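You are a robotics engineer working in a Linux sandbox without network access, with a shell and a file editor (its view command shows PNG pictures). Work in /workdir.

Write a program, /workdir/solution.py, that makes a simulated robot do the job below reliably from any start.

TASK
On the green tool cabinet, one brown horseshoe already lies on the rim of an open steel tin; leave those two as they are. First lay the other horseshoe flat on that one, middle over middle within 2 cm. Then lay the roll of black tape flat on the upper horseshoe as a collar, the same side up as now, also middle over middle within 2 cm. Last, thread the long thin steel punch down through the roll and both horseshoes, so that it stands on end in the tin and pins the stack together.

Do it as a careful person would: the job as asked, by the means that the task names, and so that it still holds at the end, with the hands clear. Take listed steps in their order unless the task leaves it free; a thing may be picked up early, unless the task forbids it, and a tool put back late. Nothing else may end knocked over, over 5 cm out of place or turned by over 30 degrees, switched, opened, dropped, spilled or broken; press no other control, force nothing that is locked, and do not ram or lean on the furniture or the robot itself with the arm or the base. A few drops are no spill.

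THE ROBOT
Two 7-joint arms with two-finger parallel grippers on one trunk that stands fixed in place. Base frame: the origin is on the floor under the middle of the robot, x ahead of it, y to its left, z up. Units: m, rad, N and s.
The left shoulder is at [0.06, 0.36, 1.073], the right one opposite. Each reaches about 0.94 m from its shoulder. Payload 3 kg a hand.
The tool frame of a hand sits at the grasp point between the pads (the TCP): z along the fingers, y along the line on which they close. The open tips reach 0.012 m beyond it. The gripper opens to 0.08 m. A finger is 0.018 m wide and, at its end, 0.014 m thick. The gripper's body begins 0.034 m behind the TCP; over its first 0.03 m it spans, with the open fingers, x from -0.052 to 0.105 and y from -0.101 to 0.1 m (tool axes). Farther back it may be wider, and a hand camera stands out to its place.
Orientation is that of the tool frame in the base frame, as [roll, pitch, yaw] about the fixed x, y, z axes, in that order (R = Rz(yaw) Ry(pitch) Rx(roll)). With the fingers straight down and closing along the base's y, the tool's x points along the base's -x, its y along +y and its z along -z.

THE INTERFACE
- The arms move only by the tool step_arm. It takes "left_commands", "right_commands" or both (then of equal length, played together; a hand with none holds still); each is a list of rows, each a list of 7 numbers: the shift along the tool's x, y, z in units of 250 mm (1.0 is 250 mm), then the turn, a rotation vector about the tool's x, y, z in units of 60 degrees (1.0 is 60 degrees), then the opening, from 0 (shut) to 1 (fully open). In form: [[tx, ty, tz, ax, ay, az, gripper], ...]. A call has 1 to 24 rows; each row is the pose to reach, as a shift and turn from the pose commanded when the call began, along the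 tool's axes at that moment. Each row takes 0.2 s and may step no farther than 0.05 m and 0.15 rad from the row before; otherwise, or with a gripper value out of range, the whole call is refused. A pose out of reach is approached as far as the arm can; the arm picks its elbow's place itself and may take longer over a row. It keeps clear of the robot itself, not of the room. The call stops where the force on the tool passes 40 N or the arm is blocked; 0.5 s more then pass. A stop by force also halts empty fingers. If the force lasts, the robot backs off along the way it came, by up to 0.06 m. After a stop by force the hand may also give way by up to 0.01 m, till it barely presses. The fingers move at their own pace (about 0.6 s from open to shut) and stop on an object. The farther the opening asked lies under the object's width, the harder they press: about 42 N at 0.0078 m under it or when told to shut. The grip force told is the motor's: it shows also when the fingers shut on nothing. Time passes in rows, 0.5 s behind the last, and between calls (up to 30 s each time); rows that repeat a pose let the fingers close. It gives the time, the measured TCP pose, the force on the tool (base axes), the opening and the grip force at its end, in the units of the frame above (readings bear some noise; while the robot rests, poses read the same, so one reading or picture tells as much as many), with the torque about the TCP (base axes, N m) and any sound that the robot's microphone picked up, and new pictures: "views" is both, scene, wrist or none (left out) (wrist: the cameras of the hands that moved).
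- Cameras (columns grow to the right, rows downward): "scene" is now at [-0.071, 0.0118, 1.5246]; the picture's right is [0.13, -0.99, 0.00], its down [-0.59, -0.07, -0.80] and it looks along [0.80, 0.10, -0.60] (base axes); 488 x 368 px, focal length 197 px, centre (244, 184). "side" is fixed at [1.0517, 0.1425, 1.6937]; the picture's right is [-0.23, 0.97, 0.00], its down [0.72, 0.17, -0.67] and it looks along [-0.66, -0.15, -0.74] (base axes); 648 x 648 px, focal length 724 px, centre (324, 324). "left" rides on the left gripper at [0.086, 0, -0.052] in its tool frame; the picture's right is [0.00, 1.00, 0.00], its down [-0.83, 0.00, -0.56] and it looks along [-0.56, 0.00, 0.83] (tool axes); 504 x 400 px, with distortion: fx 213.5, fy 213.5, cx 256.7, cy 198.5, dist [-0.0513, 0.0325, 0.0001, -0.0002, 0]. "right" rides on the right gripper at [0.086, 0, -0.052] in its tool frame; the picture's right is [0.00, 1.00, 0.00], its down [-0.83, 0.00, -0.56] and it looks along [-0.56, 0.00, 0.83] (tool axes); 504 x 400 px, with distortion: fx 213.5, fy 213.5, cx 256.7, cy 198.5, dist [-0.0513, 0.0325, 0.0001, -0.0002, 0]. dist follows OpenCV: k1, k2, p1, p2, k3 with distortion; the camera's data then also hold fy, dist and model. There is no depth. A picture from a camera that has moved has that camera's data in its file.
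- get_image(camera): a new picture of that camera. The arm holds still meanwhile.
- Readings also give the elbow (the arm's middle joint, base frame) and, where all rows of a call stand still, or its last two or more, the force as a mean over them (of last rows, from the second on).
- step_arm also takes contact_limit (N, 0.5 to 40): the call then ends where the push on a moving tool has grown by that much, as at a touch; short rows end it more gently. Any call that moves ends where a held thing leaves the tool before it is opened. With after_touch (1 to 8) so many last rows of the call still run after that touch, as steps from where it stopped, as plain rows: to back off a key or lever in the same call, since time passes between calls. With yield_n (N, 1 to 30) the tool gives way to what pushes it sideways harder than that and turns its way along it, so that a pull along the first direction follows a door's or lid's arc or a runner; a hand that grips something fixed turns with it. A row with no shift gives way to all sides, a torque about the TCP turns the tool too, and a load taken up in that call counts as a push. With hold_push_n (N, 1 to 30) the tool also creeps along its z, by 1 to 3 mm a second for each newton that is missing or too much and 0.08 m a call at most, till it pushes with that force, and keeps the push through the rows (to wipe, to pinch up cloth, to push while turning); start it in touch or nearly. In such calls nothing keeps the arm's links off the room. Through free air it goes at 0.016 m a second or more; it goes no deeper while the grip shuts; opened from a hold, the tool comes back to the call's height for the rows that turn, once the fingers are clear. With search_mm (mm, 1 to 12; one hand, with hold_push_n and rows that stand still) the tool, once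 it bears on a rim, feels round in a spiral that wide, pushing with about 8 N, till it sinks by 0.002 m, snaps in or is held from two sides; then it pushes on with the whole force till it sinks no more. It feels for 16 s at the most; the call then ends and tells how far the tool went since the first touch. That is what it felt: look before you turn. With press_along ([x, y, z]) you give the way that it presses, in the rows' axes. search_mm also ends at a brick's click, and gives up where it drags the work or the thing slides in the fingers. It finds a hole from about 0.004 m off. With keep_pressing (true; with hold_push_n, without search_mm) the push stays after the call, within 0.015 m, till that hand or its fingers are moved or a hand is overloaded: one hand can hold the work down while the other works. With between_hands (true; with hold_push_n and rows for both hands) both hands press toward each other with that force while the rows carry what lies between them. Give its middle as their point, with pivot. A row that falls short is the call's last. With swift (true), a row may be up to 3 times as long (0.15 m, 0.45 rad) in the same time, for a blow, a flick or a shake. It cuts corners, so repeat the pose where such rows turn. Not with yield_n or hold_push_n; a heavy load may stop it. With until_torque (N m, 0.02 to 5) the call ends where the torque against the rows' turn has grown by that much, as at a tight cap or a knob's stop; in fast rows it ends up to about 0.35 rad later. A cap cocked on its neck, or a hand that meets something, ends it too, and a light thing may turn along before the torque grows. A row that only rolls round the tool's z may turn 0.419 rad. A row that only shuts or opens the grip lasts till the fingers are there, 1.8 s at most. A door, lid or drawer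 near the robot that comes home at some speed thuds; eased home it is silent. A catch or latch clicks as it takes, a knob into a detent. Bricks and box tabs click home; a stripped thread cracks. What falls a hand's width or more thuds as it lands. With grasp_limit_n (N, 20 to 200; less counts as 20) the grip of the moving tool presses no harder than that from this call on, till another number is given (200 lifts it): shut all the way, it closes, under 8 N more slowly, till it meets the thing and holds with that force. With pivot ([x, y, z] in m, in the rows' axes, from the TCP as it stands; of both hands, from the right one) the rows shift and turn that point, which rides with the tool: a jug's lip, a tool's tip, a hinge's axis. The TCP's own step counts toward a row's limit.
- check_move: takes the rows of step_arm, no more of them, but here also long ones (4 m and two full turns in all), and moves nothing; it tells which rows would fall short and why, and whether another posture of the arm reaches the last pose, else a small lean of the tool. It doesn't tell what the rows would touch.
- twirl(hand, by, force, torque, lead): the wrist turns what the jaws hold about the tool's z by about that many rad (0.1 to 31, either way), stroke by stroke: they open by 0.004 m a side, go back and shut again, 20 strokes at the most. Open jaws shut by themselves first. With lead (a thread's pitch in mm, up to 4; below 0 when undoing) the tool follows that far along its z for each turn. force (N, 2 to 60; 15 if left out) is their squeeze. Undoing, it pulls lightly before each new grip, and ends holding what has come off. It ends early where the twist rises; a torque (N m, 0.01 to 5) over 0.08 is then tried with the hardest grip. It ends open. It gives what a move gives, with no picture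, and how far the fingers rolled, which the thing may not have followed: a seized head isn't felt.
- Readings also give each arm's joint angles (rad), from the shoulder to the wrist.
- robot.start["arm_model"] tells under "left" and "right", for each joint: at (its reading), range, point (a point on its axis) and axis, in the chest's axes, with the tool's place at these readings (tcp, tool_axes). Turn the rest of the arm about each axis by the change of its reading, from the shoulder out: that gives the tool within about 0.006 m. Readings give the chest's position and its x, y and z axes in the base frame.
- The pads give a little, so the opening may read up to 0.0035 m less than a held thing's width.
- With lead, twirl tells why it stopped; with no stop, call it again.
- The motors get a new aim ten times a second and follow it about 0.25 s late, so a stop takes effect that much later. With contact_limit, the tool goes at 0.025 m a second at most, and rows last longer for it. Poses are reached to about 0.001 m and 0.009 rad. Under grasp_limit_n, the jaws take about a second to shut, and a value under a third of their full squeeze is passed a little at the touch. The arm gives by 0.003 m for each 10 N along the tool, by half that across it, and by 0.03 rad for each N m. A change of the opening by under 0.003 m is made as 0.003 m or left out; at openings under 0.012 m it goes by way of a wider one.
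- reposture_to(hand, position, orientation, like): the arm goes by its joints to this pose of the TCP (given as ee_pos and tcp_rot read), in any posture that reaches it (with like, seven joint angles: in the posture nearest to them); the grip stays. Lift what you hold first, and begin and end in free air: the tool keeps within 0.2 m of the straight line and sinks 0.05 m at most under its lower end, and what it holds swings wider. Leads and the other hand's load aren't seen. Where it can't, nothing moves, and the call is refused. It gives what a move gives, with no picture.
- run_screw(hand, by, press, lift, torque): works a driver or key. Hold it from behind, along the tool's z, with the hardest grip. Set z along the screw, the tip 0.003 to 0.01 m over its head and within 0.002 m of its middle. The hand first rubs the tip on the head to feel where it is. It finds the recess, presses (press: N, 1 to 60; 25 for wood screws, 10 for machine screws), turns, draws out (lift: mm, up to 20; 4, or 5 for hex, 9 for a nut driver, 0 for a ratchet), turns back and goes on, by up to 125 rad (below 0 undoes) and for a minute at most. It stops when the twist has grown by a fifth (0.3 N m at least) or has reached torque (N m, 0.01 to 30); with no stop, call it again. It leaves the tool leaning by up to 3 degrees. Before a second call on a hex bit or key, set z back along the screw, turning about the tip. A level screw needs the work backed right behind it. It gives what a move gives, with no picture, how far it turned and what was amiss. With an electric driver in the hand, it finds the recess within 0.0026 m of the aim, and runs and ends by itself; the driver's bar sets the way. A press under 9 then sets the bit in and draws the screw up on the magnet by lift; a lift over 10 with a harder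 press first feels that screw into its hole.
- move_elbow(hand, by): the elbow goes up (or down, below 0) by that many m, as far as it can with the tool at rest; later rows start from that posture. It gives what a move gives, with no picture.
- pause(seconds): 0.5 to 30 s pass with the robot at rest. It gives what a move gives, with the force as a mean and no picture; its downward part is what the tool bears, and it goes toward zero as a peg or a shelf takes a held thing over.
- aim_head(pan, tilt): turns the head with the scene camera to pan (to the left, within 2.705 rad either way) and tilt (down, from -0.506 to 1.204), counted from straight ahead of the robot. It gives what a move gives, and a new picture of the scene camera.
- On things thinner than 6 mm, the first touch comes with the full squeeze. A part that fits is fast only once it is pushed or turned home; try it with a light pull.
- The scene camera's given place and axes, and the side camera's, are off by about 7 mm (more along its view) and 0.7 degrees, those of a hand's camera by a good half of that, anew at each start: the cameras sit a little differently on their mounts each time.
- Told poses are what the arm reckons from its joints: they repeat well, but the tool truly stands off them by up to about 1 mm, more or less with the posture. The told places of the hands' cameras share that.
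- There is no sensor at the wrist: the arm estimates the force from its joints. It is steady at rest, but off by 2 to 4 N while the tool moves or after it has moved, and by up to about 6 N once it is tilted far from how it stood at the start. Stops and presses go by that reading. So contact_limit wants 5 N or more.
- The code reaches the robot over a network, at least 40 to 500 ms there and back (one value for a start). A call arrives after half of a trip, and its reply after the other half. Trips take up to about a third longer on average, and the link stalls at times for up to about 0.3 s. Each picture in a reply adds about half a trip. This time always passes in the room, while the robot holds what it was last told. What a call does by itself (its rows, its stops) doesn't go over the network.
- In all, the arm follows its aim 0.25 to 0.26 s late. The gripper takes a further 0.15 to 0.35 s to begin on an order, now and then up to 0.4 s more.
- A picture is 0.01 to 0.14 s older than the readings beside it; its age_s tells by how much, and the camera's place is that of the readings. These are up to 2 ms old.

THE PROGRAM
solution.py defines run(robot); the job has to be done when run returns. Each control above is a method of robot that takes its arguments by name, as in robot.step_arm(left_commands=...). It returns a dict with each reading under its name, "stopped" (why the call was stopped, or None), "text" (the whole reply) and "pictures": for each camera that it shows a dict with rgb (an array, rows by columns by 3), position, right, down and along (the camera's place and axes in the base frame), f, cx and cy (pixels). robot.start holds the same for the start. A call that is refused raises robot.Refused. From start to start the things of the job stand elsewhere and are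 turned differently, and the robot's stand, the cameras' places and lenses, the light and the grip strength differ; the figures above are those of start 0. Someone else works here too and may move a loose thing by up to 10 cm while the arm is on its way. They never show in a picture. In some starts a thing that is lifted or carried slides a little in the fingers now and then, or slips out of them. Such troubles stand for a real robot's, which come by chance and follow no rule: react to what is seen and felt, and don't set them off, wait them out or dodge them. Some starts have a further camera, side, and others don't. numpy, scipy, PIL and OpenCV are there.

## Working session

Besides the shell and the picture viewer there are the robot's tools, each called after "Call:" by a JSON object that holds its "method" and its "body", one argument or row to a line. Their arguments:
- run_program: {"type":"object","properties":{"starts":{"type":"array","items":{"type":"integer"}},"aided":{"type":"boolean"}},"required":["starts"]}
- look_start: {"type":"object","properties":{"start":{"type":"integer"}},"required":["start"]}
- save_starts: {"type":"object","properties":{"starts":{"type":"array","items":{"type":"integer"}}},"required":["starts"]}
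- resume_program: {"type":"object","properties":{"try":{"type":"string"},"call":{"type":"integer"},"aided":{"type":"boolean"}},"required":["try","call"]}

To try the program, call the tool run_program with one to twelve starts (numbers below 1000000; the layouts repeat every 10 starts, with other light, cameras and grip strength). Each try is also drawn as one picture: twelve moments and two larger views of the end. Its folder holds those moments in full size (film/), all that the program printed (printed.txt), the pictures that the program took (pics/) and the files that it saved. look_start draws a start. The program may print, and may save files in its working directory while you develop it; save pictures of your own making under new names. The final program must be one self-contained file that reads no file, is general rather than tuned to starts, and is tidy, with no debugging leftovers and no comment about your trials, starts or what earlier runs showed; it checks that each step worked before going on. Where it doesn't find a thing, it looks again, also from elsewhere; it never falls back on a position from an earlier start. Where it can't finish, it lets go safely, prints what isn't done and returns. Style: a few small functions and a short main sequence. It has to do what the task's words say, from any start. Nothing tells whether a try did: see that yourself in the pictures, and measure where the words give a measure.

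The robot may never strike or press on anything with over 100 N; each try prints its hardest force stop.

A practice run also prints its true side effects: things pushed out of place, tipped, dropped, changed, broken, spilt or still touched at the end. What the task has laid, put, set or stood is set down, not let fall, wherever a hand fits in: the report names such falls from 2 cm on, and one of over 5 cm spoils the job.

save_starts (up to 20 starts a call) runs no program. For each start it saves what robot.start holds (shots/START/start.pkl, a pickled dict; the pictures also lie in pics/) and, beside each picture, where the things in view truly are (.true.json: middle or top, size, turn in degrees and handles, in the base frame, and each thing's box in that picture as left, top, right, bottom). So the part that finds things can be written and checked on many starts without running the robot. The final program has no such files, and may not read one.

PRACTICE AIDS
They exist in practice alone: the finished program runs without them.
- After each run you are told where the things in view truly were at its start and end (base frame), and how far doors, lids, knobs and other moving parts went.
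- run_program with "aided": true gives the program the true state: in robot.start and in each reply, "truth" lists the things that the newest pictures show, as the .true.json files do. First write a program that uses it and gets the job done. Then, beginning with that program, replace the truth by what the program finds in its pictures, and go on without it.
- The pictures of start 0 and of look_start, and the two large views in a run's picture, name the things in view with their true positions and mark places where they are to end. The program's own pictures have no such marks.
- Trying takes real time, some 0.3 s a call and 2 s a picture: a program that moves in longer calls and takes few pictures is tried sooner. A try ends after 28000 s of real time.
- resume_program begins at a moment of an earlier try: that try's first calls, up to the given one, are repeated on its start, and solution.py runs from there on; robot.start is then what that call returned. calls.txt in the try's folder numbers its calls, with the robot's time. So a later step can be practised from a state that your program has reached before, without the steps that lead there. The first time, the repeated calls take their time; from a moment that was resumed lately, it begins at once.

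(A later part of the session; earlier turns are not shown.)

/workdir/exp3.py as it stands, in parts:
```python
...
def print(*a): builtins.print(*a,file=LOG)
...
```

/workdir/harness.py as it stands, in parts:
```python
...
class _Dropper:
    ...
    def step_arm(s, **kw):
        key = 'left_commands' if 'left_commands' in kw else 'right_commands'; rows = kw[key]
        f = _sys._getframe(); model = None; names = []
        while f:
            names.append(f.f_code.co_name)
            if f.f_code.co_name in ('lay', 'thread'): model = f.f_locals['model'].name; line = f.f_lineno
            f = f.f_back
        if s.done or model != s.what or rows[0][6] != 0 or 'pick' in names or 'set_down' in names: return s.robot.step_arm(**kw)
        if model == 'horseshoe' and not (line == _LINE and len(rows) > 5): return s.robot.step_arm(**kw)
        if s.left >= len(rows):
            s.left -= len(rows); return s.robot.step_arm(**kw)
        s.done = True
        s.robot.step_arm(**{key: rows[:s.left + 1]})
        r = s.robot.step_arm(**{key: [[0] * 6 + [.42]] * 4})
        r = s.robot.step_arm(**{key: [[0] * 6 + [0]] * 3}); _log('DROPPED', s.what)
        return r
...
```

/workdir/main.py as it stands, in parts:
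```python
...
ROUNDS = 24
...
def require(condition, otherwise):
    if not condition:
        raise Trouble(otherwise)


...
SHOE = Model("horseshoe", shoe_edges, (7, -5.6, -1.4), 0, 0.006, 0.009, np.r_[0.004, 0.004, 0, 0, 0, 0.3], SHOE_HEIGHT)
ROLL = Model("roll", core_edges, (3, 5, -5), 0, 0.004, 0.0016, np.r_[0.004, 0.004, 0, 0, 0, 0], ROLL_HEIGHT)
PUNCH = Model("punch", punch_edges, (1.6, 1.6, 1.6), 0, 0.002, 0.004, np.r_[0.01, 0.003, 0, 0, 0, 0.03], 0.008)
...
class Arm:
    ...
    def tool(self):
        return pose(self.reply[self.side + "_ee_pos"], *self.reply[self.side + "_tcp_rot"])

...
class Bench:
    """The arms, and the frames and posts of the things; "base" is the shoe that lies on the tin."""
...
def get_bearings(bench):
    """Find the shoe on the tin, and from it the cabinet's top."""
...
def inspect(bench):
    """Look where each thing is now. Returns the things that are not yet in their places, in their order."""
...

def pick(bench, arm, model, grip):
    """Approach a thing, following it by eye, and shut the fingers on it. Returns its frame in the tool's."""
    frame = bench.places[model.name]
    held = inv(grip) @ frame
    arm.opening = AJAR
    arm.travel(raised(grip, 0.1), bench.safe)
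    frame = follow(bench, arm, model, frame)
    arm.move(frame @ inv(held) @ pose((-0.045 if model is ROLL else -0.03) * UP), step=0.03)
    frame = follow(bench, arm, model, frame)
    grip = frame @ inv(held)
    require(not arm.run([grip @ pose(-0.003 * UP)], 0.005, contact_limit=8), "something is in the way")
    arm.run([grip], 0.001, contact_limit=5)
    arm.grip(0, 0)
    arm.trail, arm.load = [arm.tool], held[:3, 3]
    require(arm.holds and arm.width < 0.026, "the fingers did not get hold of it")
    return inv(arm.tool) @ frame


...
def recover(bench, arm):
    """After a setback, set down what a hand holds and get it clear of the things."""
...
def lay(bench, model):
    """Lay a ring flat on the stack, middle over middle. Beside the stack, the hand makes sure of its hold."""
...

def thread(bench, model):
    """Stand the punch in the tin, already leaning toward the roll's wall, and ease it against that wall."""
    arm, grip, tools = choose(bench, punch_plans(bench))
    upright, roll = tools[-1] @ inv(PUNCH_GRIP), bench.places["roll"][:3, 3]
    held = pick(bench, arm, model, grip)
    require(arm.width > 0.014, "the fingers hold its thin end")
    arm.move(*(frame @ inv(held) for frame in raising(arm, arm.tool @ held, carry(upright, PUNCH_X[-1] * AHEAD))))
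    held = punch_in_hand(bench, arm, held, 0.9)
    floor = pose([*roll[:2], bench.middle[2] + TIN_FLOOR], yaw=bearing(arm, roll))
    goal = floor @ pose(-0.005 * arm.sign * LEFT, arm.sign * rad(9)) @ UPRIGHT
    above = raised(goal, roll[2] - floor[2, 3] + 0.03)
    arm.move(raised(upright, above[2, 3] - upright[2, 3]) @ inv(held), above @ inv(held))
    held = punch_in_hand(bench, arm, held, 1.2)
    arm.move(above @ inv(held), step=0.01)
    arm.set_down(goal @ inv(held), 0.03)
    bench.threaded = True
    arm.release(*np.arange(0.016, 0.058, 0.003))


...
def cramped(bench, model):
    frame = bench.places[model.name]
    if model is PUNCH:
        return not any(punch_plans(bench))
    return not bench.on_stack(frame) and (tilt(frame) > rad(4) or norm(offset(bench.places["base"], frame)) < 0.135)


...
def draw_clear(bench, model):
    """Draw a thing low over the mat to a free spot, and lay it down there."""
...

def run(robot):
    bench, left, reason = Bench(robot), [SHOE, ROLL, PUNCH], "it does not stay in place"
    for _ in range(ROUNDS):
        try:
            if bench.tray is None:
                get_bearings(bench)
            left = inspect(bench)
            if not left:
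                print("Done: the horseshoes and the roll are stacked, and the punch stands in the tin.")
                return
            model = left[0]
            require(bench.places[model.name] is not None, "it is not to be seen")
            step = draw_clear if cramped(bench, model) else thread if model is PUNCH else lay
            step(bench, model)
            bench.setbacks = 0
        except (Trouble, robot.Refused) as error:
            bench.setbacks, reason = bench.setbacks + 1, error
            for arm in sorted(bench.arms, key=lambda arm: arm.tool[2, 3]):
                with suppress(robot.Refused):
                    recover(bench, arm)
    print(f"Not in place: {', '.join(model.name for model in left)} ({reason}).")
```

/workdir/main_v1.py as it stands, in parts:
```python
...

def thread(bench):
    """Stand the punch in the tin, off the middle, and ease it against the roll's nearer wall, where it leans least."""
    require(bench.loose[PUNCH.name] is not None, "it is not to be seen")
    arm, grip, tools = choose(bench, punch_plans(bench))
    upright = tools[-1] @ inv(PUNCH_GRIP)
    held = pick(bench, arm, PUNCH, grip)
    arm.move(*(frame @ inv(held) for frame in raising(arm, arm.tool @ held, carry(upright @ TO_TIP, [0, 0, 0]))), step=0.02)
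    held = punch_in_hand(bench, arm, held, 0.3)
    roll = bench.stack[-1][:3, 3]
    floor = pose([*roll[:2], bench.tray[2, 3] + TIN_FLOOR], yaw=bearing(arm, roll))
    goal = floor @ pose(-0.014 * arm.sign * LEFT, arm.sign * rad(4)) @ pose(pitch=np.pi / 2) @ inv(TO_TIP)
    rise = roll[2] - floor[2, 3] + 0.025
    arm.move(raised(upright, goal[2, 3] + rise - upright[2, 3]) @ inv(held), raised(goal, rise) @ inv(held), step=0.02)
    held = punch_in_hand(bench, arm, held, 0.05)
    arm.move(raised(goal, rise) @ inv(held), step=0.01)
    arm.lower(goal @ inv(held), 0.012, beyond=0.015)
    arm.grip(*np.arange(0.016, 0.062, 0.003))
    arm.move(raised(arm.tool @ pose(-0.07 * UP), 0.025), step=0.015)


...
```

View /workdir/runs/017_start109/film.png

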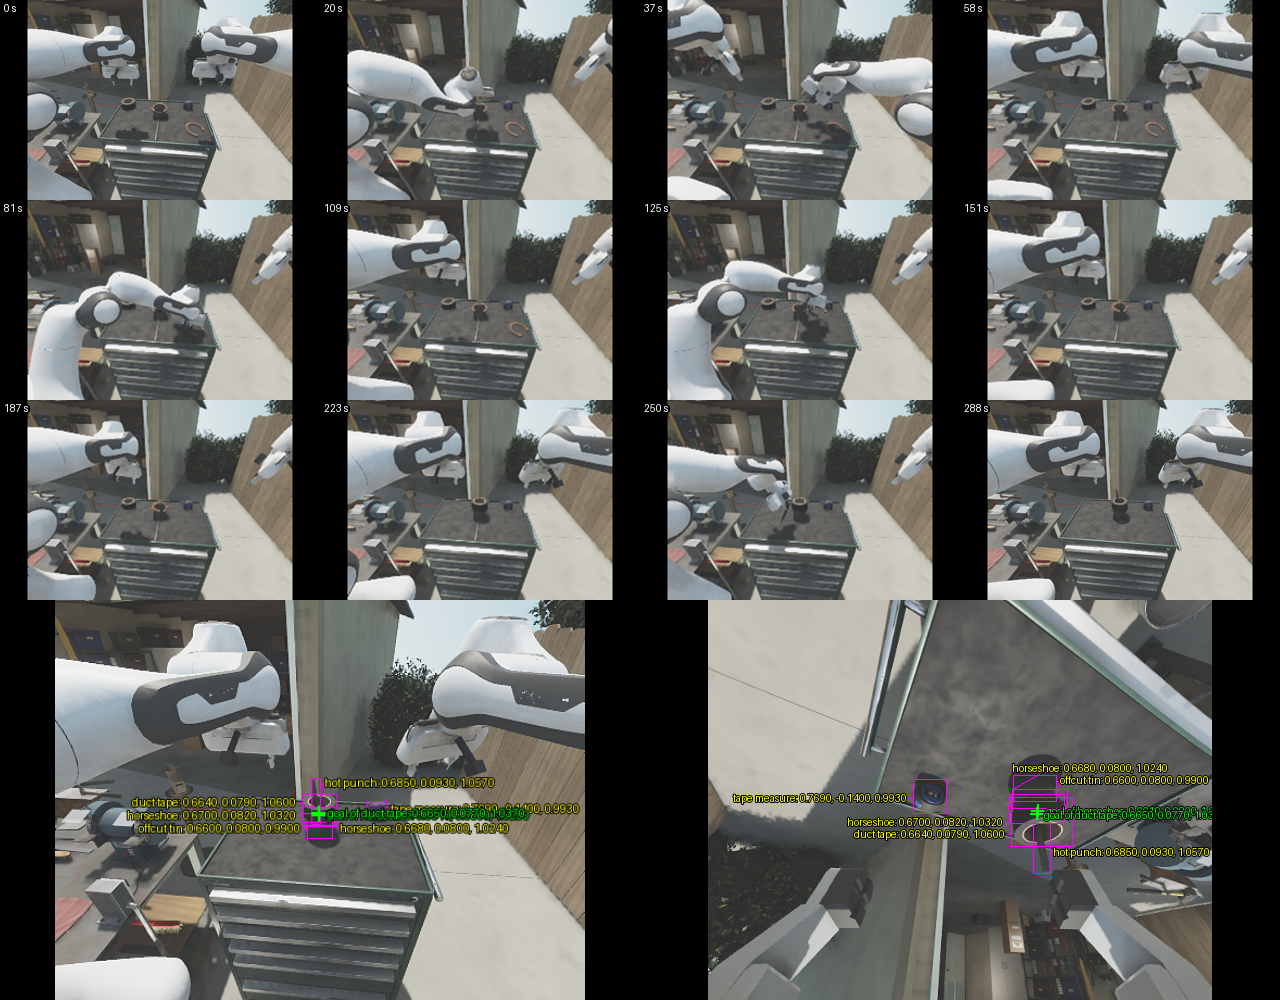

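```bash
cd /workdir; python - <<'E'
s=open('main.py').read()
a=s.index('def run(robot):\n    bench')
s=s[:a]+'''def advance(bench, model):
    """Do the step that a thing needs next."""
    require(bench.places[model.name] is not None, "it is not to be seen")
    if cramped(bench, model):
        draw_clear(bench, model)
    elif model is PUNCH:
        thread(bench)
    else:
        lay(bench, model)
    bench.setbacks = 0


def run(robot):
    bench, left = Bench(robot), [SHOE, ROLL, PUNCH]
    for _ in range(ROUNDS):
        try:
            if bench.tray is None:
                get_bearings(bench)
            left = inspect(bench)
            if not left:
                print("Done: the horseshoes and the roll are stacked, and the punch stands in the tin.")
                return
            advance(bench, left[0])
        except (Trouble, robot.Refused) as error:
            print(f"Setback with the {left[0].name}: {error}.")
            bench.setbacks += 1
            for arm in sorted(bench.arms, key=lambda arm: arm.tool[2, 3]):
                with suppress(robot.Refused):
                    recover(bench, arm)
    print(f"Not done. Still to be put in place: {', '.join(model.name for model in left)}.")
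'''
assert s.count('def thread(bench, model):')==1
s=s.replace('def thread(bench, model):','def thread(bench):')
a=s.index('def thread(bench):'); b=s.index('# ----',a)
assert s[a:b].count('model')==1
s=s[:a]+s[a:b].replace('pick(bench, arm, model, grip)','pick(bench, arm, PUNCH, grip)')+s[b:]
open('main.py','w').write(s)
h=open('harness.py').read()
h=h.replace("model = f.f_locals['model'].name;","model = f.f_locals.get('model', PUNCH).name;")
open('harness.py','w').write(h)
E
python -c "import main"; cp main.py solution.py; cp main.py main_v6.py
```

```text
(no output)
```

Call:
{"method": "run_program", "body": {
  "starts": [1110,2111,3112,4113,5114,6115,7116,8117,9118,10119,11120,12124]
}}

```text
start 1110: the program ran to its end; ended at 232 s after 108 calls; force stops 0; side effects: none; picture: runs/018_start1110/film.png
truly, at the start (base frame, m): horseshoe middle [0.516, -0.129, 0.964], turned 40.0 degrees; horseshoe middle [0.686, -0.004, 1.024], turned 22.0 degrees; duct tape middle [0.658, 0.248, 0.984], turned -96.0 degrees; hot punch middle [0.555, 0.08, 0.968], turned -90.0 degrees; offcut tin middle [0.689, -0.011, 0.99], turned 22.0 degrees; tape measure middle [0.819, -0.14, 0.993], turned -90.0 degrees
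truly, at the end (base frame, m): horseshoe middle [0.684, -0.005, 1.032], turned 43.0 degrees; horseshoe middle [0.686, -0.004, 1.024], turned 22.0 degrees; duct tape middle [0.69, -0.008, 1.06], turned -94.0 degrees; hot punch middle [0.712, 0.003, 1.057], turned -37.0 degrees; offcut tin middle [0.689, -0.011, 0.99], turned 22.0 degrees
truly, parts that move: top tool cabinet drawer slides from 0 (shut) to 375 (open) mm: 0 at the start, 0 to 0 on the way, 0 at the end; second tool cabinet drawer slides from 0 (shut) to 375 (open) mm: 0 at the start, 0 to 0 on the way, 0 at the end; third tool cabinet drawer slides from 0 (shut) to 375 (open) mm: 0 at the start, 0 to 0 on the way, 0 at the end; fourth tool cabinet drawer slides from 0 (shut) to 375 (open) mm: 0 at the start, 0 to 0 on the way, 0 at the end
Done: the horseshoes and the roll are stacked, and the punch stands in the tin.

start 2111: the program ran to its end; ended at 202 s after 108 calls; force stops 0; side effects: none; picture: runs/018_start2111/film.png
truly, at the start (base frame, m): horseshoe middle [0.644, -0.228, 0.964], turned -70.0 degrees; horseshoe middle [0.735, 0.019, 1.024], turned 114.0 degrees; duct tape middle [0.79, 0.171, 0.984], turned -71.0 degrees; hot punch middle [0.555, 0.03, 0.968], turned -90.0 degrees; offcut tin middle [0.742, 0.022, 0.99], turned 114.0 degrees; top tool cabinet drawer middle [0.581, 0.03, 0.872], slid to 0.0 (shut 0.0, open 0.375); tape measure middle [0.819, -0.19, 0.993], turned -90.0 degrees
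truly, at the end (base frame, m): horseshoe middle [0.739, 0.014, 1.032], turned 173.0 degrees; horseshoe middle [0.735, 0.019, 1.024], turned 114.0 degrees; duct tape middle [0.741, 0.018, 1.06], turned -69.0 degrees; hot punch middle [0.763, 0.03, 1.058], turned -34.0 degrees; offcut tin middle [0.742, 0.022, 0.99], turned 114.0 degrees
truly, parts that move: top tool cabinet drawer slides from 0 (shut) to 375 (open) mm: 0 at the start, 0 to 0 on the way, 0 at the end; second tool cabinet drawer slides from 0 (shut) to 375 (open) mm: 0 at the start, 0 to 0 on the way, 0 at the end; third tool cabinet drawer slides from 0 (shut) to 375 (open) mm: 0 at the start, 0 to 0 on the way, 0 at the end; fourth tool cabinet drawer slides from 0 (shut) to 375 (open) mm: 0 at the start, 0 to 0 on the way, 0 at the end
Done: the horseshoes and the roll are stacked, and the punch stands in the tin.

start 3112: the program ran to its end; ended at 207 s after 108 calls; force stops 0; side effects: none; picture: runs/018_start3112/film.png
truly, at the start (base frame, m): horseshoe middle [0.479, -0.176, 0.964], turned 43.0 degrees; horseshoe middle [0.634, -0.043, 1.024], turned -95.0 degrees; duct tape middle [0.642, 0.285, 0.984], turned -124.0 degrees; hot punch middle [0.505, 0.08, 0.968], turned -90.0 degrees; offcut tin middle [0.626, -0.042, 0.99], turned -96.0 degrees; tape measure middle [0.769, -0.14, 0.993], turned -90.0 degrees
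truly, at the end (base frame, m): horseshoe middle [0.63, -0.034, 1.032], turned -16.0 degrees; horseshoe middle [0.634, -0.043, 1.024], turned -96.0 degrees; duct tape middle [0.629, -0.04, 1.06], turned -130.0 degrees; hot punch middle [0.651, -0.031, 1.057], turned -45.0 degrees; offcut tin middle [0.626, -0.042, 0.99], turned -96.0 degrees; tape measure middle [0.769, -0.14, 0.993], turned -90.0 degrees
truly, parts that move: top tool cabinet drawer slides from 0 (shut) to 375 (open) mm: 0 at the start, 0 to 0 on the way, 0 at the end; second tool cabinet drawer slides from 0 (shut) to 375 (open) mm: 0 at the start, 0 to 0 on the way, 0 at the end; third tool cabinet drawer slides from 0 (shut) to 375 (open) mm: 0 at the start, 0 to 0 on the way, 0 at the end; fourth tool cabinet drawer slides from 0 (shut) to 375 (open) mm: 0 at the start, 0 to 0 on the way, 0 at the end
Done: the horseshoes and the roll are stacked, and the punch stands in the tin.

start 4113: the program ran to its end; ended at 210 s after 108 calls; force stops 0; side effects: none; picture: runs/018_start4113/film.png
truly, at the start (base frame, m): horseshoe middle [0.709, -0.172, 0.964], turned -15.0 degrees; horseshoe middle [0.734, 0.015, 1.024], turned 70.0 degrees; duct tape middle [0.812, 0.204, 0.984], turned 168.0 degrees; hot punch middle [0.555, 0.03, 0.968], turned -90.0 degrees; offcut tin middle [0.741, 0.013, 0.99], turned 70.0 degrees
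truly, at the end (base frame, m): horseshoe middle [0.742, 0.02, 1.032], turned -11.0 degrees; horseshoe middle [0.734, 0.015, 1.024], turned 70.0 degrees; duct tape middle [0.744, 0.01, 1.06], turned 157.0 degrees; hot punch middle [0.765, 0.024, 1.058], turned -34.0 degrees; offcut tin middle [0.741, 0.013, 0.99], turned 70.0 degrees
truly, parts that move: top tool cabinet drawer slides from 0 (shut) to 375 (open) mm: 0 at the start, 0 to 0 on the way, 0 at the end; second tool cabinet drawer slides from 0 (shut) to 375 (open) mm: 0 at the start, 0 to 0 on the way, 0 at the end; third tool cabinet drawer slides from 0 (shut) to 375 (open) mm: 0 at the start, 0 to 0 on the way, 0 at the end; fourth tool cabinet drawer slides from 0 (shut) to 375 (open) mm: 0 at the start, 0 to 0 on the way, 0 at the end
Done: the horseshoes and the roll are stacked, and the punch stands in the tin.

start 5114: the program ran to its end; ended at 208 s after 108 calls; force stops 0; side effects: none; picture: runs/018_start5114/film.png
truly, at the start (base frame, m): horseshoe middle [0.467, -0.159, 0.964], turned 106.0 degrees; horseshoe middle [0.687, 0.044, 1.024], turned -86.0 degrees; duct tape middle [0.479, 0.335, 0.984], turned 49.0 degrees; hot punch middle [0.505, 0.08, 0.968], turned -90.0 degrees; offcut tin middle [0.679, 0.044, 0.99], turned -86.0 degrees; tape measure middle [0.769, -0.14, 0.993], turned -90.0 degrees
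truly, at the end (base frame, m): horseshoe middle [0.684, 0.038, 1.032], turned -165.0 degrees; horseshoe middle [0.687, 0.044, 1.024], turned -86.0 degrees; duct tape middle [0.681, 0.044, 1.06], turned 26.0 degrees; hot punch middle [0.704, 0.056, 1.058], turned -34.0 degrees; offcut tin middle [0.679, 0.044, 0.99], turned -86.0 degrees; tape measure middle [0.769, -0.14, 0.993], turned -90.0 degrees
truly, parts that move: top tool cabinet drawer slides from 0 (shut) to 375 (open) mm: 0 at the start, 0 to 0 on the way, 0 at the end; second tool cabinet drawer slides from 0 (shut) to 375 (open) mm: 0 at the start, 0 to 0 on the way, 0 at the end; third tool cabinet drawer slides from 0 (shut) to 375 (open) mm: 0 at the start, 0 to 0 on the way, 0 at the end; fourth tool cabinet drawer slides from 0 (shut) to 375 (open) mm: 0 at the start, 0 to 0 on the way, 0 at the end
Done: the horseshoes and the roll are stacked, and the punch stands in the tin.

start 6115: the program ran to its end; ended at 283 s after 126 calls; force stops 0; side effects: none; picture: runs/018_start6115/film.png
truly, at the start (base frame, m): horseshoe middle [0.705, -0.229, 0.964], turned -8.0 degrees; horseshoe middle [0.744, -0.012, 1.024], turned 172.0 degrees; duct tape middle [0.78, 0.151, 0.984], turned 28.0 degrees; hot punch middle [0.555, -0.02, 0.968], turned -90.0 degrees; offcut tin middle [0.745, -0.004, 0.99], turned 172.0 degrees; tape measure middle [0.819, -0.24, 0.993], turned -90.0 degrees; top tool cabinet drawer middle [0.581, -0.02, 0.872], slid to 0.0 (shut 0.0, open 0.375)
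truly, at the end (base frame, m): horseshoe middle [0.74, -0.007, 1.032], turned 91.0 degrees; horseshoe middle [0.744, -0.012, 1.024], turned 172.0 degrees; duct tape middle [0.743, -0.005, 1.06], turned 32.0 degrees; hot punch middle [0.765, -0.017, 1.057], turned 87.0 degrees; offcut tin middle [0.745, -0.004, 0.99], turned 172.0 degrees
truly, parts that move: top tool cabinet drawer slides from 0 (shut) to 375 (open) mm: 0 at the start, 0 to 0 on the way, 0 at the end; second tool cabinet drawer slides from 0 (shut) to 375 (open) mm: 0 at the start, 0 to 0 on the way, 0 at the end; third tool cabinet drawer slides from 0 (shut) to 375 (open) mm: 0 at the start, 0 to 0 on the way, 0 at the end; fourth tool cabinet drawer slides from 0 (shut) to 375 (open) mm: 0 at the start, 0 to 0 on the way, 0 at the end
Setback with the roll: it slipped out of the fingers.
Done: the horseshoes and the roll are stacked, and the punch stands in the tin.

start 7116: the program ran to its end; ended at 216 s after 108 calls; force stops 0; side effects: none; picture: runs/018_start7116/film.png
truly, at the start (base frame, m): horseshoe middle [0.621, -0.152, 0.964], turned 123.0 degrees; horseshoe middle [0.701, 0.151, 1.024], turned -80.0 degrees; duct tape middle [0.476, 0.326, 0.984], turned -32.0 degrees; hot punch middle [0.505, 0.08, 0.968], turned -90.0 degrees; offcut tin middle [0.693, 0.15, 0.99], turned -80.0 degrees; tape measure middle [0.769, -0.14, 0.993], turned -90.0 degrees; top tool cabinet drawer middle [0.531, 0.08, 0.872], slid to 0.0 (shut 0.0, open 0.375)
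truly, at the end (base frame, m): horseshoe middle [0.696, 0.145, 1.032], turned -160.0 degrees; horseshoe middle [0.701, 0.151, 1.024], turned -80.0 degrees; duct tape middle [0.696, 0.152, 1.06], turned -48.0 degrees; hot punch middle [0.711, 0.17, 1.057], turned -61.0 degrees; offcut tin middle [0.693, 0.15, 0.99], turned -80.0 degrees; tape measure middle [0.769, -0.14, 0.993], turned -90.0 degrees
truly, parts that move: top tool cabinet drawer slides from 0 (shut) to 375 (open) mm: 0 at the start, 0 to 0 on the way, 0 at the end; second tool cabinet drawer slides from 0 (shut) to 375 (open) mm: 0 at the start, 0 to 0 on the way, 0 at the end; third tool cabinet drawer slides from 0 (shut) to 375 (open) mm: 0 at the start, 0 to 0 on the way, 0 at the end; fourth tool cabinet drawer slides from 0 (shut) to 375 (open) mm: 0 at the start, 0 to 0 on the way, 0 at the end
Done: the horseshoes and the roll are stacked, and the punch stands in the tin.

start 8117: the program ran to its end; ended at 240 s after 108 calls; force stops 0; side effects: none; picture: runs/018_start8117/film.png
truly, at the start (base frame, m): horseshoe middle [0.62, -0.192, 0.964], turned 103.0 degrees; horseshoe middle [0.733, 0.092, 1.024], turned 141.0 degrees; duct tape middle [0.62, 0.345, 0.984], turned 77.0 degrees; hot punch middle [0.555, 0.08, 0.968], turned -90.0 degrees; offcut tin middle [0.738, 0.098, 0.99], turned 141.0 degrees; top tool cabinet drawer middle [0.581, 0.08, 0.872], slid to 0.0 (shut 0.0, open 0.375); tape measure middle [0.819, -0.14, 0.993], turned -90.0 degrees
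truly, at the end (base frame, m): horseshoe middle [0.731, 0.096, 1.032], turned 101.0 degrees; horseshoe middle [0.733, 0.092, 1.024], turned 141.0 degrees; duct tape middle [0.739, 0.098, 1.06], turned 70.0 degrees; hot punch middle [0.759, 0.113, 1.057], turned -28.0 degrees; offcut tin middle [0.738, 0.098, 0.99], turned 141.0 degrees
truly, parts that move: top tool cabinet drawer slides from 0 (shut) to 375 (open) mm: 0 at the start, 0 to 0 on the way, 0 at the end; second tool cabinet drawer slides from 0 (shut) to 375 (open) mm: 0 at the start, 0 to 0 on the way, 0 at the end; third tool cabinet drawer slides from 0 (shut) to 375 (open) mm: 0 at the start, 0 to 0 on the way, 0 at the end; fourth tool cabinet drawer slides from 0 (shut) to 375 (open) mm: 0 at the start, 0 to 0 on the way, 0 at the end
Done: the horseshoes and the roll are stacked, and the punch stands in the tin.

start 9118: the program ran to its end; ended at 238 s after 108 calls; force stops 0; side effects: none; picture: runs/018_start9118/film.png
truly, at the start (base frame, m): horseshoe middle [0.645, -0.127, 0.964], turned 161.0 degrees; horseshoe middle [0.679, 0.018, 1.024], turned 149.0 degrees; duct tape middle [0.697, 0.218, 0.984], turned 17.0 degrees; hot punch middle [0.505, 0.03, 0.968], turned -90.0 degrees; offcut tin middle [0.683, 0.025, 0.99], turned 149.0 degrees; tape measure middle [0.769, -0.19, 0.993], turned -90.0 degrees; top tool cabinet drawer middle [0.531, 0.03, 0.872], slid to 0.0 (shut 0.0, open 0.375)
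truly, at the end (base frame, m): horseshoe middle [0.681, 0.016, 1.032], turned 159.0 degrees; horseshoe middle [0.679, 0.018, 1.024], turned 149.0 degrees; duct tape middle [0.684, 0.024, 1.06], turned 18.0 degrees; hot punch middle [0.705, 0.036, 1.057], turned -35.0 degrees; offcut tin middle [0.683, 0.025, 0.99], turned 149.0 degrees; tape measure middle [0.769, -0.19, 0.993], turned -90.0 degrees
truly, parts that move: top tool cabinet drawer slides from 0 (shut) to 375 (open) mm: 0 at the start, 0 to 0 on the way, 0 at the end; second tool cabinet drawer slides from 0 (shut) to 375 (open) mm: 0 at the start, 0 to 0 on the way, 0 at the end; third tool cabinet drawer slides from 0 (shut) to 375 (open) mm: 0 at the start, 0 to 0 on the way, 0 at the end; fourth tool cabinet drawer slides from 0 (shut) to 375 (open) mm: 0 at the start, 0 to 0 on the way, 0 at the end
Done: the horseshoes and the roll are stacked, and the punch stands in the tin.

start 10119: the program ran to its end; ended at 247 s after 108 calls; force stops 0; side effects: none; picture: runs/018_start10119/film.png
truly, at the start (base frame, m): horseshoe middle [0.538, -0.154, 0.964], turned -46.0 degrees; horseshoe middle [0.668, 0.08, 1.024], turned -90.0 degrees; duct tape middle [0.759, 0.347, 0.984], turned 123.0 degrees; hot punch middle [0.505, 0.08, 0.968], turned -90.0 degrees; offcut tin middle [0.66, 0.08, 0.99], turned -90.0 degrees; tape measure middle [0.769, -0.14, 0.993], turned -90.0 degrees
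truly, at the end (base frame, m): horseshoe middle [0.665, 0.082, 1.032], turned -49.0 degrees; horseshoe middle [0.668, 0.08, 1.024], turned -90.0 degrees; duct tape middle [0.661, 0.08, 1.06], turned 129.0 degrees; hot punch middle [0.682, 0.092, 1.057], turned -31.0 degrees; offcut tin middle [0.66, 0.08, 0.99], turned -90.0 degrees; tape measure middle [0.769, -0.14, 0.993], turned -90.0 degrees
truly, parts that move: top tool cabinet drawer slides from 0 (shut) to 375 (open) mm: 0 at the start, 0 to 0 on the way, 0 at the end; second tool cabinet drawer slides from 0 (shut) to 375 (open) mm: 0 at the start, 0 to 0 on the way, 0 at the end; third tool cabinet drawer slides from 0 (shut) to 375 (open) mm: 0 at the start, 0 to 0 on the way, 0 at the end; fourth tool cabinet drawer slides from 0 (shut) to 375 (open) mm: 0 at the start, 0 to 0 on the way, 0 at the end
Done: the horseshoes and the roll are stacked, and the punch stands in the tin.

start 11120: the program ran to its end; ended at 230 s after 108 calls; force stops 0; side effects: none; picture: runs/018_start11120/film.png
truly, at the start (base frame, m): horseshoe middle [0.516, -0.129, 0.964], turned 40.0 degrees; horseshoe middle [0.686, -0.004, 1.024], turned 22.0 degrees; duct tape middle [0.658, 0.248, 0.984], turned -96.0 degrees; hot punch middle [0.555, 0.08, 0.968], turned -90.0 degrees; offcut tin middle [0.689, -0.011, 0.99], turned 22.0 degrees; tape measure middle [0.819, -0.14, 0.993], turned -90.0 degrees
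truly, at the end (base frame, m): horseshoe middle [0.683, -0.005, 1.032], turned 42.0 degrees; horseshoe middle [0.686, -0.004, 1.024], turned 22.0 degrees; duct tape middle [0.688, -0.01, 1.06], turned -87.0 degrees; hot punch middle [0.71, 0.001, 1.057], turned -36.0 degrees; offcut tin middle [0.689, -0.011, 0.99], turned 22.0 degrees
truly, parts that move: top tool cabinet drawer slides from 0 (shut) to 375 (open) mm: 0 at the start, 0 to 0 on the way, 0 at the end; second tool cabinet drawer slides from 0 (shut) to 375 (open) mm: 0 at the start, 0 to 0 on the way, 0 at the end; third tool cabinet drawer slides from 0 (shut) to 375 (open) mm: 0 at the start, 0 to 0 on the way, 0 at the end; fourth tool cabinet drawer slides from 0 (shut) to 375 (open) mm: 0 at the start, 0 to 0 on the way, 0 at the end
Done: the horseshoes and the roll are stacked, and the punch stands in the tin.

start 12124: the program ran to its end; ended at 209 s after 108 calls; force stops 0; side effects: none; picture: runs/018_start12124/film.png
truly, at the start (base frame, m): horseshoe middle [0.467, -0.159, 0.964], turned 106.0 degrees; horseshoe middle [0.687, 0.044, 1.024], turned -86.0 degrees; duct tape middle [0.479, 0.335, 0.984], turned 49.0 degrees; hot punch middle [0.505, 0.08, 0.968], turned -90.0 degrees; offcut tin middle [0.679, 0.044, 0.99], turned -86.0 degrees; tape measure middle [0.769, -0.14, 0.993], turned -90.0 degrees
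truly, at the end (base frame, m): horseshoe middle [0.683, 0.037, 1.032], turned -154.0 degrees; horseshoe middle [0.687, 0.044, 1.024], turned -86.0 degrees; duct tape middle [0.679, 0.046, 1.06], turned 23.0 degrees; hot punch middle [0.7, 0.058, 1.058], turned -32.0 degrees; offcut tin middle [0.679, 0.044, 0.99], turned -86.0 degrees; tape measure middle [0.769, -0.14, 0.993], turned -90.0 degrees
truly, parts that move: top tool cabinet drawer slides from 0 (shut) to 375 (open) mm: 0 at the start, 0 to 0 on the way, 0 at the end; second tool cabinet drawer slides from 0 (shut) to 375 (open) mm: 0 at the start, 0 to 0 on the way, 0 at the end; third tool cabinet drawer slides from 0 (shut) to 375 (open) mm: 0 at the start, 0 to 0 on the way, 0 at the end; fourth tool cabinet drawer slides from 0 (shut) to 375 (open) mm: 0 at the start, 0 to 0 on the way, 0 at the end
Done: the horseshoes and the roll are stacked, and the punch stands in the tin.
```

Call:
{"method": "run_program", "body": {
  "starts": [230,331,432,533,634,735,836,937,1038,1139,1242,1345]
}}

```text
start 230: the program ran to its end; ended at 207 s after 108 calls; force stops 0; side effects: none; picture: runs/019_start230/film.png
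truly, at the start (base frame, m): horseshoe middle [0.516, -0.129, 0.964], turned 40.0 degrees; horseshoe middle [0.686, -0.004, 1.024], turned 22.0 degrees; duct tape middle [0.658, 0.248, 0.984], turned -96.0 degrees; hot punch middle [0.555, 0.08, 0.968], turned -90.0 degrees; offcut tin middle [0.689, -0.011, 0.99], turned 22.0 degrees; top tool cabinet drawer middle [0.581, 0.08, 0.872], slid to 0.0 (shut 0.0, open 0.375); tape measure middle [0.819, -0.14, 0.993], turned -90.0 degrees
truly, at the end (base frame, m): horseshoe middle [0.683, -0.004, 1.032], turned 42.0 degrees; horseshoe middle [0.686, -0.004, 1.024], turned 23.0 degrees; duct tape middle [0.689, -0.008, 1.06], turned -100.0 degrees; hot punch middle [0.711, 0.003, 1.057], turned -37.0 degrees; offcut tin middle [0.689, -0.011, 0.99], turned 23.0 degrees
truly, parts that move: top tool cabinet drawer slides from 0 (shut) to 375 (open) mm: 0 at the start, 0 to 0 on the way, 0 at the end; second tool cabinet drawer slides from 0 (shut) to 375 (open) mm: 0 at the start, 0 to 0 on the way, 0 at the end; third tool cabinet drawer slides from 0 (shut) to 375 (open) mm: 0 at the start, 0 to 0 on the way, 0 at the end; fourth tool cabinet drawer slides from 0 (shut) to 375 (open) mm: 0 at the start, 0 to 0 on the way, 0 at the end
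Done: the horseshoes and the roll are stacked, and the punch stands in the tin.

start 331: the program ran to its end; ended at 383 s after 173 calls; force stops 0; side effects: none; picture: runs/019_start331/film.png
truly, at the start (base frame, m): horseshoe middle [0.644, -0.228, 0.964], turned -70.0 degrees; horseshoe middle [0.735, 0.019, 1.024], turned 114.0 degrees; duct tape middle [0.79, 0.171, 0.984], turned -71.0 degrees; hot punch middle [0.555, 0.03, 0.968], turned -90.0 degrees; offcut tin middle [0.742, 0.022, 0.99], turned 114.0 degrees; top tool cabinet drawer middle [0.581, 0.03, 0.872], slid to 0.0 (shut 0.0, open 0.375); tape measure middle [0.819, -0.19, 0.993], turned -90.0 degrees
truly, at the end (base frame, m): horseshoe middle [0.733, 0.036, 1.032], turned 134.0 degrees; horseshoe middle [0.731, 0.038, 1.024], turned 115.0 degrees; duct tape middle [0.738, 0.042, 1.06], turned -66.0 degrees; hot punch middle [0.761, 0.032, 1.057], turned 91.0 degrees; offcut tin middle [0.741, 0.034, 0.99], turned 117.0 degrees
truly, parts that move: top tool cabinet drawer slides from 0 (shut) to 375 (open) mm: 0 at the start, 0 to 0 on the way, 0 at the end; second tool cabinet drawer slides from 0 (shut) to 375 (open) mm: 0 at the start, 0 to 0 on the way, 0 at the end; third tool cabinet drawer slides from 0 (shut) to 375 (open) mm: 0 at the start, 0 to 0 on the way, 0 at the end; fourth tool cabinet drawer slides from 0 (shut) to 375 (open) mm: 0 at the start, 0 to 0 on the way, 0 at the end
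Setback with the horseshoe: it is sliding out of the fingers.
Setback with the horseshoe: it slipped out of the fingers.
Done: the horseshoes and the roll are stacked, and the punch stands in the tin.

start 432: the program ran to its end; ended at 210 s after 108 calls; force stops 0; side effects: none; picture: runs/019_start432/film.png
truly, at the start (base frame, m): horseshoe middle [0.479, -0.176, 0.964], turned 43.0 degrees; horseshoe middle [0.634, -0.043, 1.024], turned -95.0 degrees; duct tape middle [0.642, 0.285, 0.984], turned -124.0 degrees; hot punch middle [0.505, 0.08, 0.968], turned -90.0 degrees; offcut tin middle [0.626, -0.042, 0.99], turned -96.0 degrees; tape measure middle [0.769, -0.14, 0.993], turned -90.0 degrees
truly, at the end (base frame, m): horseshoe middle [0.628, -0.034, 1.032], turned -15.0 degrees; horseshoe middle [0.634, -0.043, 1.024], turned -96.0 degrees; duct tape middle [0.633, -0.043, 1.06], turned -119.0 degrees; hot punch middle [0.656, -0.035, 1.058], turned -42.0 degrees; offcut tin middle [0.626, -0.042, 0.99], turned -96.0 degrees; tape measure middle [0.769, -0.14, 0.993], turned -90.0 degrees
truly, parts that move: top tool cabinet drawer slides from 0 (shut) to 375 (open) mm: 0 at the start, 0 to 0 on the way, 0 at the end; second tool cabinet drawer slides from 0 (shut) to 375 (open) mm: 0 at the start, 0 to 0 on the way, 0 at the end; third tool cabinet drawer slides from 0 (shut) to 375 (open) mm: 0 at the start, 0 to 0 on the way, 0 at the end; fourth tool cabinet drawer slides from 0 (shut) to 375 (open) mm: 0 at the start, 0 to 0 on the way, 0 at the end
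Done: the horseshoes and the roll are stacked, and the punch stands in the tin.

start 533: the program ran to its end; ended at 237 s after 121 calls; force stops 0; side effects: none; picture: runs/019_start533/film.png
truly, at the start (base frame, m): horseshoe middle [0.709, -0.172, 0.964], turned -15.0 degrees; horseshoe middle [0.734, 0.015, 1.024], turned 70.0 degrees; duct tape middle [0.812, 0.204, 0.984], turned 168.0 degrees; hot punch middle [0.555, 0.03, 0.968], turned -90.0 degrees; offcut tin middle [0.741, 0.013, 0.99], turned 70.0 degrees; tape measure middle [0.819, -0.19, 0.993], turned -90.0 degrees; top tool cabinet drawer middle [0.581, 0.03, 0.872], slid to 0.0 (shut 0.0, open 0.375)
truly, at the end (base frame, m): horseshoe middle [0.741, 0.02, 1.032], turned -10.0 degrees; horseshoe middle [0.734, 0.015, 1.024], turned 70.0 degrees; duct tape middle [0.741, 0.01, 1.06], turned 171.0 degrees; hot punch middle [0.762, 0.021, 1.057], turned -33.0 degrees; offcut tin middle [0.741, 0.013, 0.99], turned 70.0 degrees
truly, parts that move: top tool cabinet drawer slides from 0 (shut) to 375 (open) mm: 0 at the start, 0 to 0 on the way, 0 at the end; second tool cabinet drawer slides from 0 (shut) to 375 (open) mm: 0 at the start, 0 to 0 on the way, 0 at the end; third tool cabinet drawer slides from 0 (shut) to 375 (open) mm: 0 at the start, 0 to 0 on the way, 0 at the end; fourth tool cabinet drawer slides from 0 (shut) to 375 (open) mm: 0 at the start, 0 to 0 on the way, 0 at the end
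Setback with the roll: it has moved.
Done: the horseshoes and the roll are stacked, and the punch stands in the tin.

start 634: the program ran to its end; ended at 237 s after 123 calls; force stops 0; side effects: none; picture: runs/019_start634/film.png
truly, at the start (base frame, m): horseshoe middle [0.467, -0.159, 0.964], turned 106.0 degrees; horseshoe middle [0.687, 0.045, 1.024], turned -86.0 degrees; duct tape middle [0.479, 0.335, 0.984], turned 49.0 degrees; hot punch middle [0.505, 0.08, 0.968], turned -90.0 degrees; offcut tin middle [0.679, 0.044, 0.99], turned -86.0 degrees
truly, at the end (base frame, m): horseshoe middle [0.683, 0.038, 1.032], turned -167.0 degrees; horseshoe middle [0.687, 0.045, 1.024], turned -86.0 degrees; duct tape middle [0.687, 0.048, 1.06], turned 39.0 degrees; hot punch middle [0.709, 0.06, 1.058], turned -34.0 degrees; offcut tin middle [0.679, 0.044, 0.99], turned -86.0 degrees; tape measure middle [0.769, -0.14, 0.993], turned -90.0 degrees
truly, parts that move: top tool cabinet drawer slides from 0 (shut) to 375 (open) mm: 0 at the start, 0 to 0 on the way, 0 at the end; second tool cabinet drawer slides from 0 (shut) to 375 (open) mm: 0 at the start, 0 to 0 on the way, 0 at the end; third tool cabinet drawer slides from 0 (shut) to 375 (open) mm: 0 at the start, 0 to 0 on the way, 0 at the end; fourth tool cabinet drawer slides from 0 (shut) to 375 (open) mm: 0 at the start, 0 to 0 on the way, 0 at the end
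Setback with the roll: it has moved.
Done: the horseshoes and the roll are stacked, and the punch stands in the tin.

start 735: the program ran to its end; ended at 223 s after 108 calls; force stops 0; side effects: none; picture: runs/019_start735/film.png
truly, at the start (base frame, m): horseshoe middle [0.705, -0.229, 0.964], turned -8.0 degrees; horseshoe middle [0.744, -0.012, 1.024], turned 172.0 degrees; duct tape middle [0.78, 0.151, 0.984], turned 28.0 degrees; hot punch middle [0.555, -0.02, 0.968], turned -90.0 degrees; offcut tin middle [0.745, -0.004, 0.99], turned 172.0 degrees; tape measure middle [0.819, -0.24, 0.993], turned -90.0 degrees
truly, at the end (base frame, m): horseshoe middle [0.739, -0.008, 1.032], turned 91.0 degrees; horseshoe middle [0.744, -0.012, 1.024], turned 172.0 degrees; duct tape middle [0.742, -0.006, 1.06], turned 16.0 degrees; hot punch middle [0.761, -0.019, 1.057], turned 93.0 degrees; offcut tin middle [0.745, -0.004, 0.99], turned 172.0 degrees
truly, parts that move: top tool cabinet drawer slides from 0 (shut) to 375 (open) mm: 0 at the start, 0 to 0 on the way, 0 at the end; second tool cabinet drawer slides from 0 (shut) to 375 (open) mm: 0 at the start, 0 to 0 on the way, 0 at the end; third tool cabinet drawer slides from 0 (shut) to 375 (open) mm: 0 at the start, 0 to 0 on the way, 0 at the end; fourth tool cabinet drawer slides from 0 (shut) to 375 (open) mm: 0 at the start, 0 to 0 on the way, 0 at the end
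Done: the horseshoes and the roll are stacked, and the punch stands in the tin.

start 836: the program ran to its end; ended at 246 s after 108 calls; force stops 0; side effects: none; picture: runs/019_start836/film.png
truly, at the start (base frame, m): horseshoe middle [0.621, -0.152, 0.964], turned 123.0 degrees; horseshoe middle [0.7, 0.151, 1.024], turned -80.0 degrees; duct tape middle [0.476, 0.326, 0.984], turned -32.0 degrees; hot punch middle [0.505, 0.08, 0.968], turned -90.0 degrees; offcut tin middle [0.693, 0.15, 0.99], turned -80.0 degrees; tape measure middle [0.769, -0.14, 0.993], turned -90.0 degrees
truly, at the end (base frame, m): horseshoe middle [0.696, 0.145, 1.032], turned -160.0 degrees; horseshoe middle [0.701, 0.151, 1.024], turned -80.0 degrees; duct tape middle [0.695, 0.152, 1.06], turned -26.0 degrees; hot punch middle [0.714, 0.167, 1.058], turned -25.0 degrees; offcut tin middle [0.693, 0.15, 0.99], turned -80.0 degrees; tape measure middle [0.769, -0.14, 0.993], turned -90.0 degrees
truly, parts that move: top tool cabinet drawer slides from 0 (shut) to 375 (open) mm: 0 at the start, 0 to 0 on the way, 0 at the end; second tool cabinet drawer slides from 0 (shut) to 375 (open) mm: 0 at the start, 0 to 0 on the way, 0 at the end; third tool cabinet drawer slides from 0 (shut) to 375 (open) mm: 0 at the start, 0 to 0 on the way, 0 at the end; fourth tool cabinet drawer slides from 0 (shut) to 375 (open) mm: 0 at the start, 0 to 0 on the way, 0 at the end
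Done: the horseshoes and the roll are stacked, and the punch stands in the tin.

start 937: the program ran to its end; ended at 247 s after 121 calls; force stops 0; side effects: none; picture: runs/019_start937/film.png
truly, at the start (base frame, m): horseshoe middle [0.62, -0.192, 0.964], turned 103.0 degrees; horseshoe middle [0.733, 0.092, 1.024], turned 141.0 degrees; duct tape middle [0.62, 0.345, 0.984], turned 77.0 degrees; hot punch middle [0.555, 0.08, 0.968], turned -90.0 degrees; offcut tin middle [0.738, 0.098, 0.99], turned 141.0 degrees
truly, at the end (base frame, m): horseshoe middle [0.73, 0.095, 1.032], turned 102.0 degrees; horseshoe middle [0.733, 0.092, 1.024], turned 141.0 degrees; duct tape middle [0.739, 0.095, 1.06], turned 73.0 degrees; hot punch middle [0.759, 0.108, 1.057], turned -28.0 degrees; offcut tin middle [0.738, 0.098, 0.99], turned 141.0 degrees
truly, parts that move: top tool cabinet drawer slides from 0 (shut) to 375 (open) mm: 0 at the start, 0 to 0 on the way, 0 at the end; second tool cabinet drawer slides from 0 (shut) to 375 (open) mm: 0 at the start, 0 to 0 on the way, 0 at the end; third tool cabinet drawer slides from 0 (shut) to 375 (open) mm: 0 at the start, 0 to 0 on the way, 0 at the end; fourth tool cabinet drawer slides from 0 (shut) to 375 (open) mm: 0 at the start, 0 to 0 on the way, 0 at the end
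Setback with the roll: it has moved.
Done: the horseshoes and the roll are stacked, and the punch stands in the tin.

start 1038: the program ran to its end; ended at 240 s after 108 calls; force stops 0; side effects: none; picture: runs/019_start1038/film.png
truly, at the start (base frame, m): horseshoe middle [0.645, -0.127, 0.964], turned 161.0 degrees; horseshoe middle [0.679, 0.018, 1.024], turned 149.0 degrees; duct tape middle [0.697, 0.218, 0.984], turned 17.0 degrees; hot punch middle [0.505, 0.03, 0.968], turned -90.0 degrees; offcut tin middle [0.683, 0.025, 0.99], turned 149.0 degrees; top tool cabinet drawer middle [0.531, 0.03, 0.872], slid to 0.0 (shut 0.0, open 0.375); tape measure middle [0.769, -0.19, 0.993], turned -90.0 degrees
truly, at the end (base frame, m): horseshoe middle [0.681, 0.017, 1.032], turned 158.0 degrees; horseshoe middle [0.679, 0.018, 1.024], turned 149.0 degrees; duct tape middle [0.684, 0.026, 1.06], turned 14.0 degrees; hot punch middle [0.705, 0.039, 1.057], turned -36.0 degrees; offcut tin middle [0.683, 0.025, 0.99], turned 149.0 degrees; tape measure middle [0.769, -0.19, 0.993], turned -90.0 degrees
truly, parts that move: top tool cabinet drawer slides from 0 (shut) to 375 (open) mm: 0 at the start, 0 to 0 on the way, 0 at the end; second tool cabinet drawer slides from 0 (shut) to 375 (open) mm: 0 at the start, 0 to 0 on the way, 0 at the end; third tool cabinet drawer slides from 0 (shut) to 375 (open) mm: 0 at the start, 0 to 0 on the way, 0 at the end; fourth tool cabinet drawer slides from 0 (shut) to 375 (open) mm: 0 at the start, 0 to 0 on the way, 0 at the end
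Done: the horseshoes and the roll are stacked, and the punch stands in the tin.

start 1139: the program ran to its end; ended at 206 s after 108 calls; force stops 0; side effects: none; picture: runs/019_start1139/film.png
truly, at the start (base frame, m): horseshoe middle [0.538, -0.154, 0.964], turned -46.0 degrees; horseshoe middle [0.668, 0.08, 1.024], turned -90.0 degrees; duct tape middle [0.759, 0.347, 0.984], turned 123.0 degrees; hot punch middle [0.505, 0.08, 0.968], turned -90.0 degrees; offcut tin middle [0.66, 0.08, 0.99], turned -90.0 degrees; tape measure middle [0.769, -0.14, 0.993], turned -90.0 degrees; top tool cabinet drawer middle [0.531, 0.08, 0.872], slid to 0.0 (shut 0.0, open 0.375)
truly, at the end (base frame, m): horseshoe middle [0.665, 0.085, 1.032], turned -50.0 degrees; horseshoe middle [0.668, 0.08, 1.024], turned -90.0 degrees; duct tape middle [0.663, 0.083, 1.06], turned 118.0 degrees; hot punch middle [0.684, 0.094, 1.057], turned -30.0 degrees; offcut tin middle [0.66, 0.08, 0.99], turned -90.0 degrees; tape measure middle [0.769, -0.14, 0.993], turned -90.0 degrees
truly, parts that move: top tool cabinet drawer slides from 0 (shut) to 375 (open) mm: 0 at the start, 0 to 0 on the way, 0 at the end; second tool cabinet drawer slides from 0 (shut) to 375 (open) mm: 0 at the start, 0 to 0 on the way, 0 at the end; third tool cabinet drawer slides from 0 (shut) to 375 (open) mm: 0 at the start, 0 to 0 on the way, 0 at the end; fourth tool cabinet drawer slides from 0 (shut) to 375 (open) mm: 0 at the start, 0 to 0 on the way, 0 at the end
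Done: the horseshoes and the roll are stacked, and the punch stands in the tin.

start 1242: the program ran to its end; ended at 206 s after 108 calls; force stops 0; side effects: none; picture: runs/019_start1242/film.png
truly, at the start (base frame, m): horseshoe middle [0.479, -0.176, 0.964], turned 43.0 degrees; horseshoe middle [0.634, -0.043, 1.024], turned -96.0 degrees; duct tape middle [0.642, 0.285, 0.984], turned -124.0 degrees; hot punch middle [0.505, 0.08, 0.968], turned -90.0 degrees; offcut tin middle [0.626, -0.042, 0.99], turned -96.0 degrees; top tool cabinet drawer middle [0.531, 0.08, 0.872], slid to 0.0 (shut 0.0, open 0.375); tape measure middle [0.769, -0.14, 0.993], turned -90.0 degrees
truly, at the end (base frame, m): horseshoe middle [0.627, -0.035, 1.032], turned -16.0 degrees; horseshoe middle [0.634, -0.043, 1.024], turned -96.0 degrees; duct tape middle [0.627, -0.041, 1.06], turned -124.0 degrees; hot punch middle [0.65, -0.034, 1.057], turned -41.0 degrees; offcut tin middle [0.626, -0.042, 0.99], turned -96.0 degrees; tape measure middle [0.769, -0.14, 0.993], turned -90.0 degrees
truly, parts that move: top tool cabinet drawer slides from 0 (shut) to 375 (open) mm: 0 at the start, 0 to 0 on the way, 0 at the end; second tool cabinet drawer slides from 0 (shut) to 375 (open) mm: 0 at the start, 0 to 0 on the way, 0 at the end; third tool cabinet drawer slides from 0 (shut) to 375 (open) mm: 0 at the start, 0 to 0 on the way, 0 at the end; fourth tool cabinet drawer slides from 0 (shut) to 375 (open) mm: 0 at the start, 0 to 0 on the way, 0 at the end
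Done: the horseshoes and the roll are stacked, and the punch stands in the tin.

start 1345: the program ran to its end; ended at 242 s after 108 calls; force stops 0; side effects: none; picture: runs/019_start1345/film.png
truly, at the start (base frame, m): horseshoe middle [0.705, -0.229, 0.964], turned -8.0 degrees; horseshoe middle [0.744, -0.012, 1.024], turned 172.0 degrees; duct tape middle [0.78, 0.151, 0.984], turned 28.0 degrees; hot punch middle [0.555, -0.02, 0.968], turned -90.0 degrees; offcut tin middle [0.745, -0.004, 0.99], turned 172.0 degrees; tape measure middle [0.819, -0.24, 0.993], turned -90.0 degrees
truly, at the end (base frame, m): horseshoe middle [0.74, -0.006, 1.032], turned 92.0 degrees; horseshoe middle [0.744, -0.012, 1.024], turned 172.0 degrees; duct tape middle [0.744, -0.007, 1.06], turned 25.0 degrees; hot punch middle [0.757, -0.027, 1.057], turned 146.0 degrees; offcut tin middle [0.745, -0.004, 0.99], turned 172.0 degrees
truly, parts that move: top tool cabinet drawer slides from 0 (shut) to 375 (open) mm: 0 at the start, 0 to 0 on the way, 0 at the end; second tool cabinet drawer slides from 0 (shut) to 375 (open) mm: 0 at the start, 0 to 0 on the way, 0 at the end; third tool cabinet drawer slides from 0 (shut) to 375 (open) mm: 0 at the start, 0 to 0 on the way, 0 at the end; fourth tool cabinet drawer slides from 0 (shut) to 375 (open) mm: 0 at the start, 0 to 0 on the way, 0 at the end
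Done: the horseshoes and the roll are stacked, and the punch stands in the tin.
```

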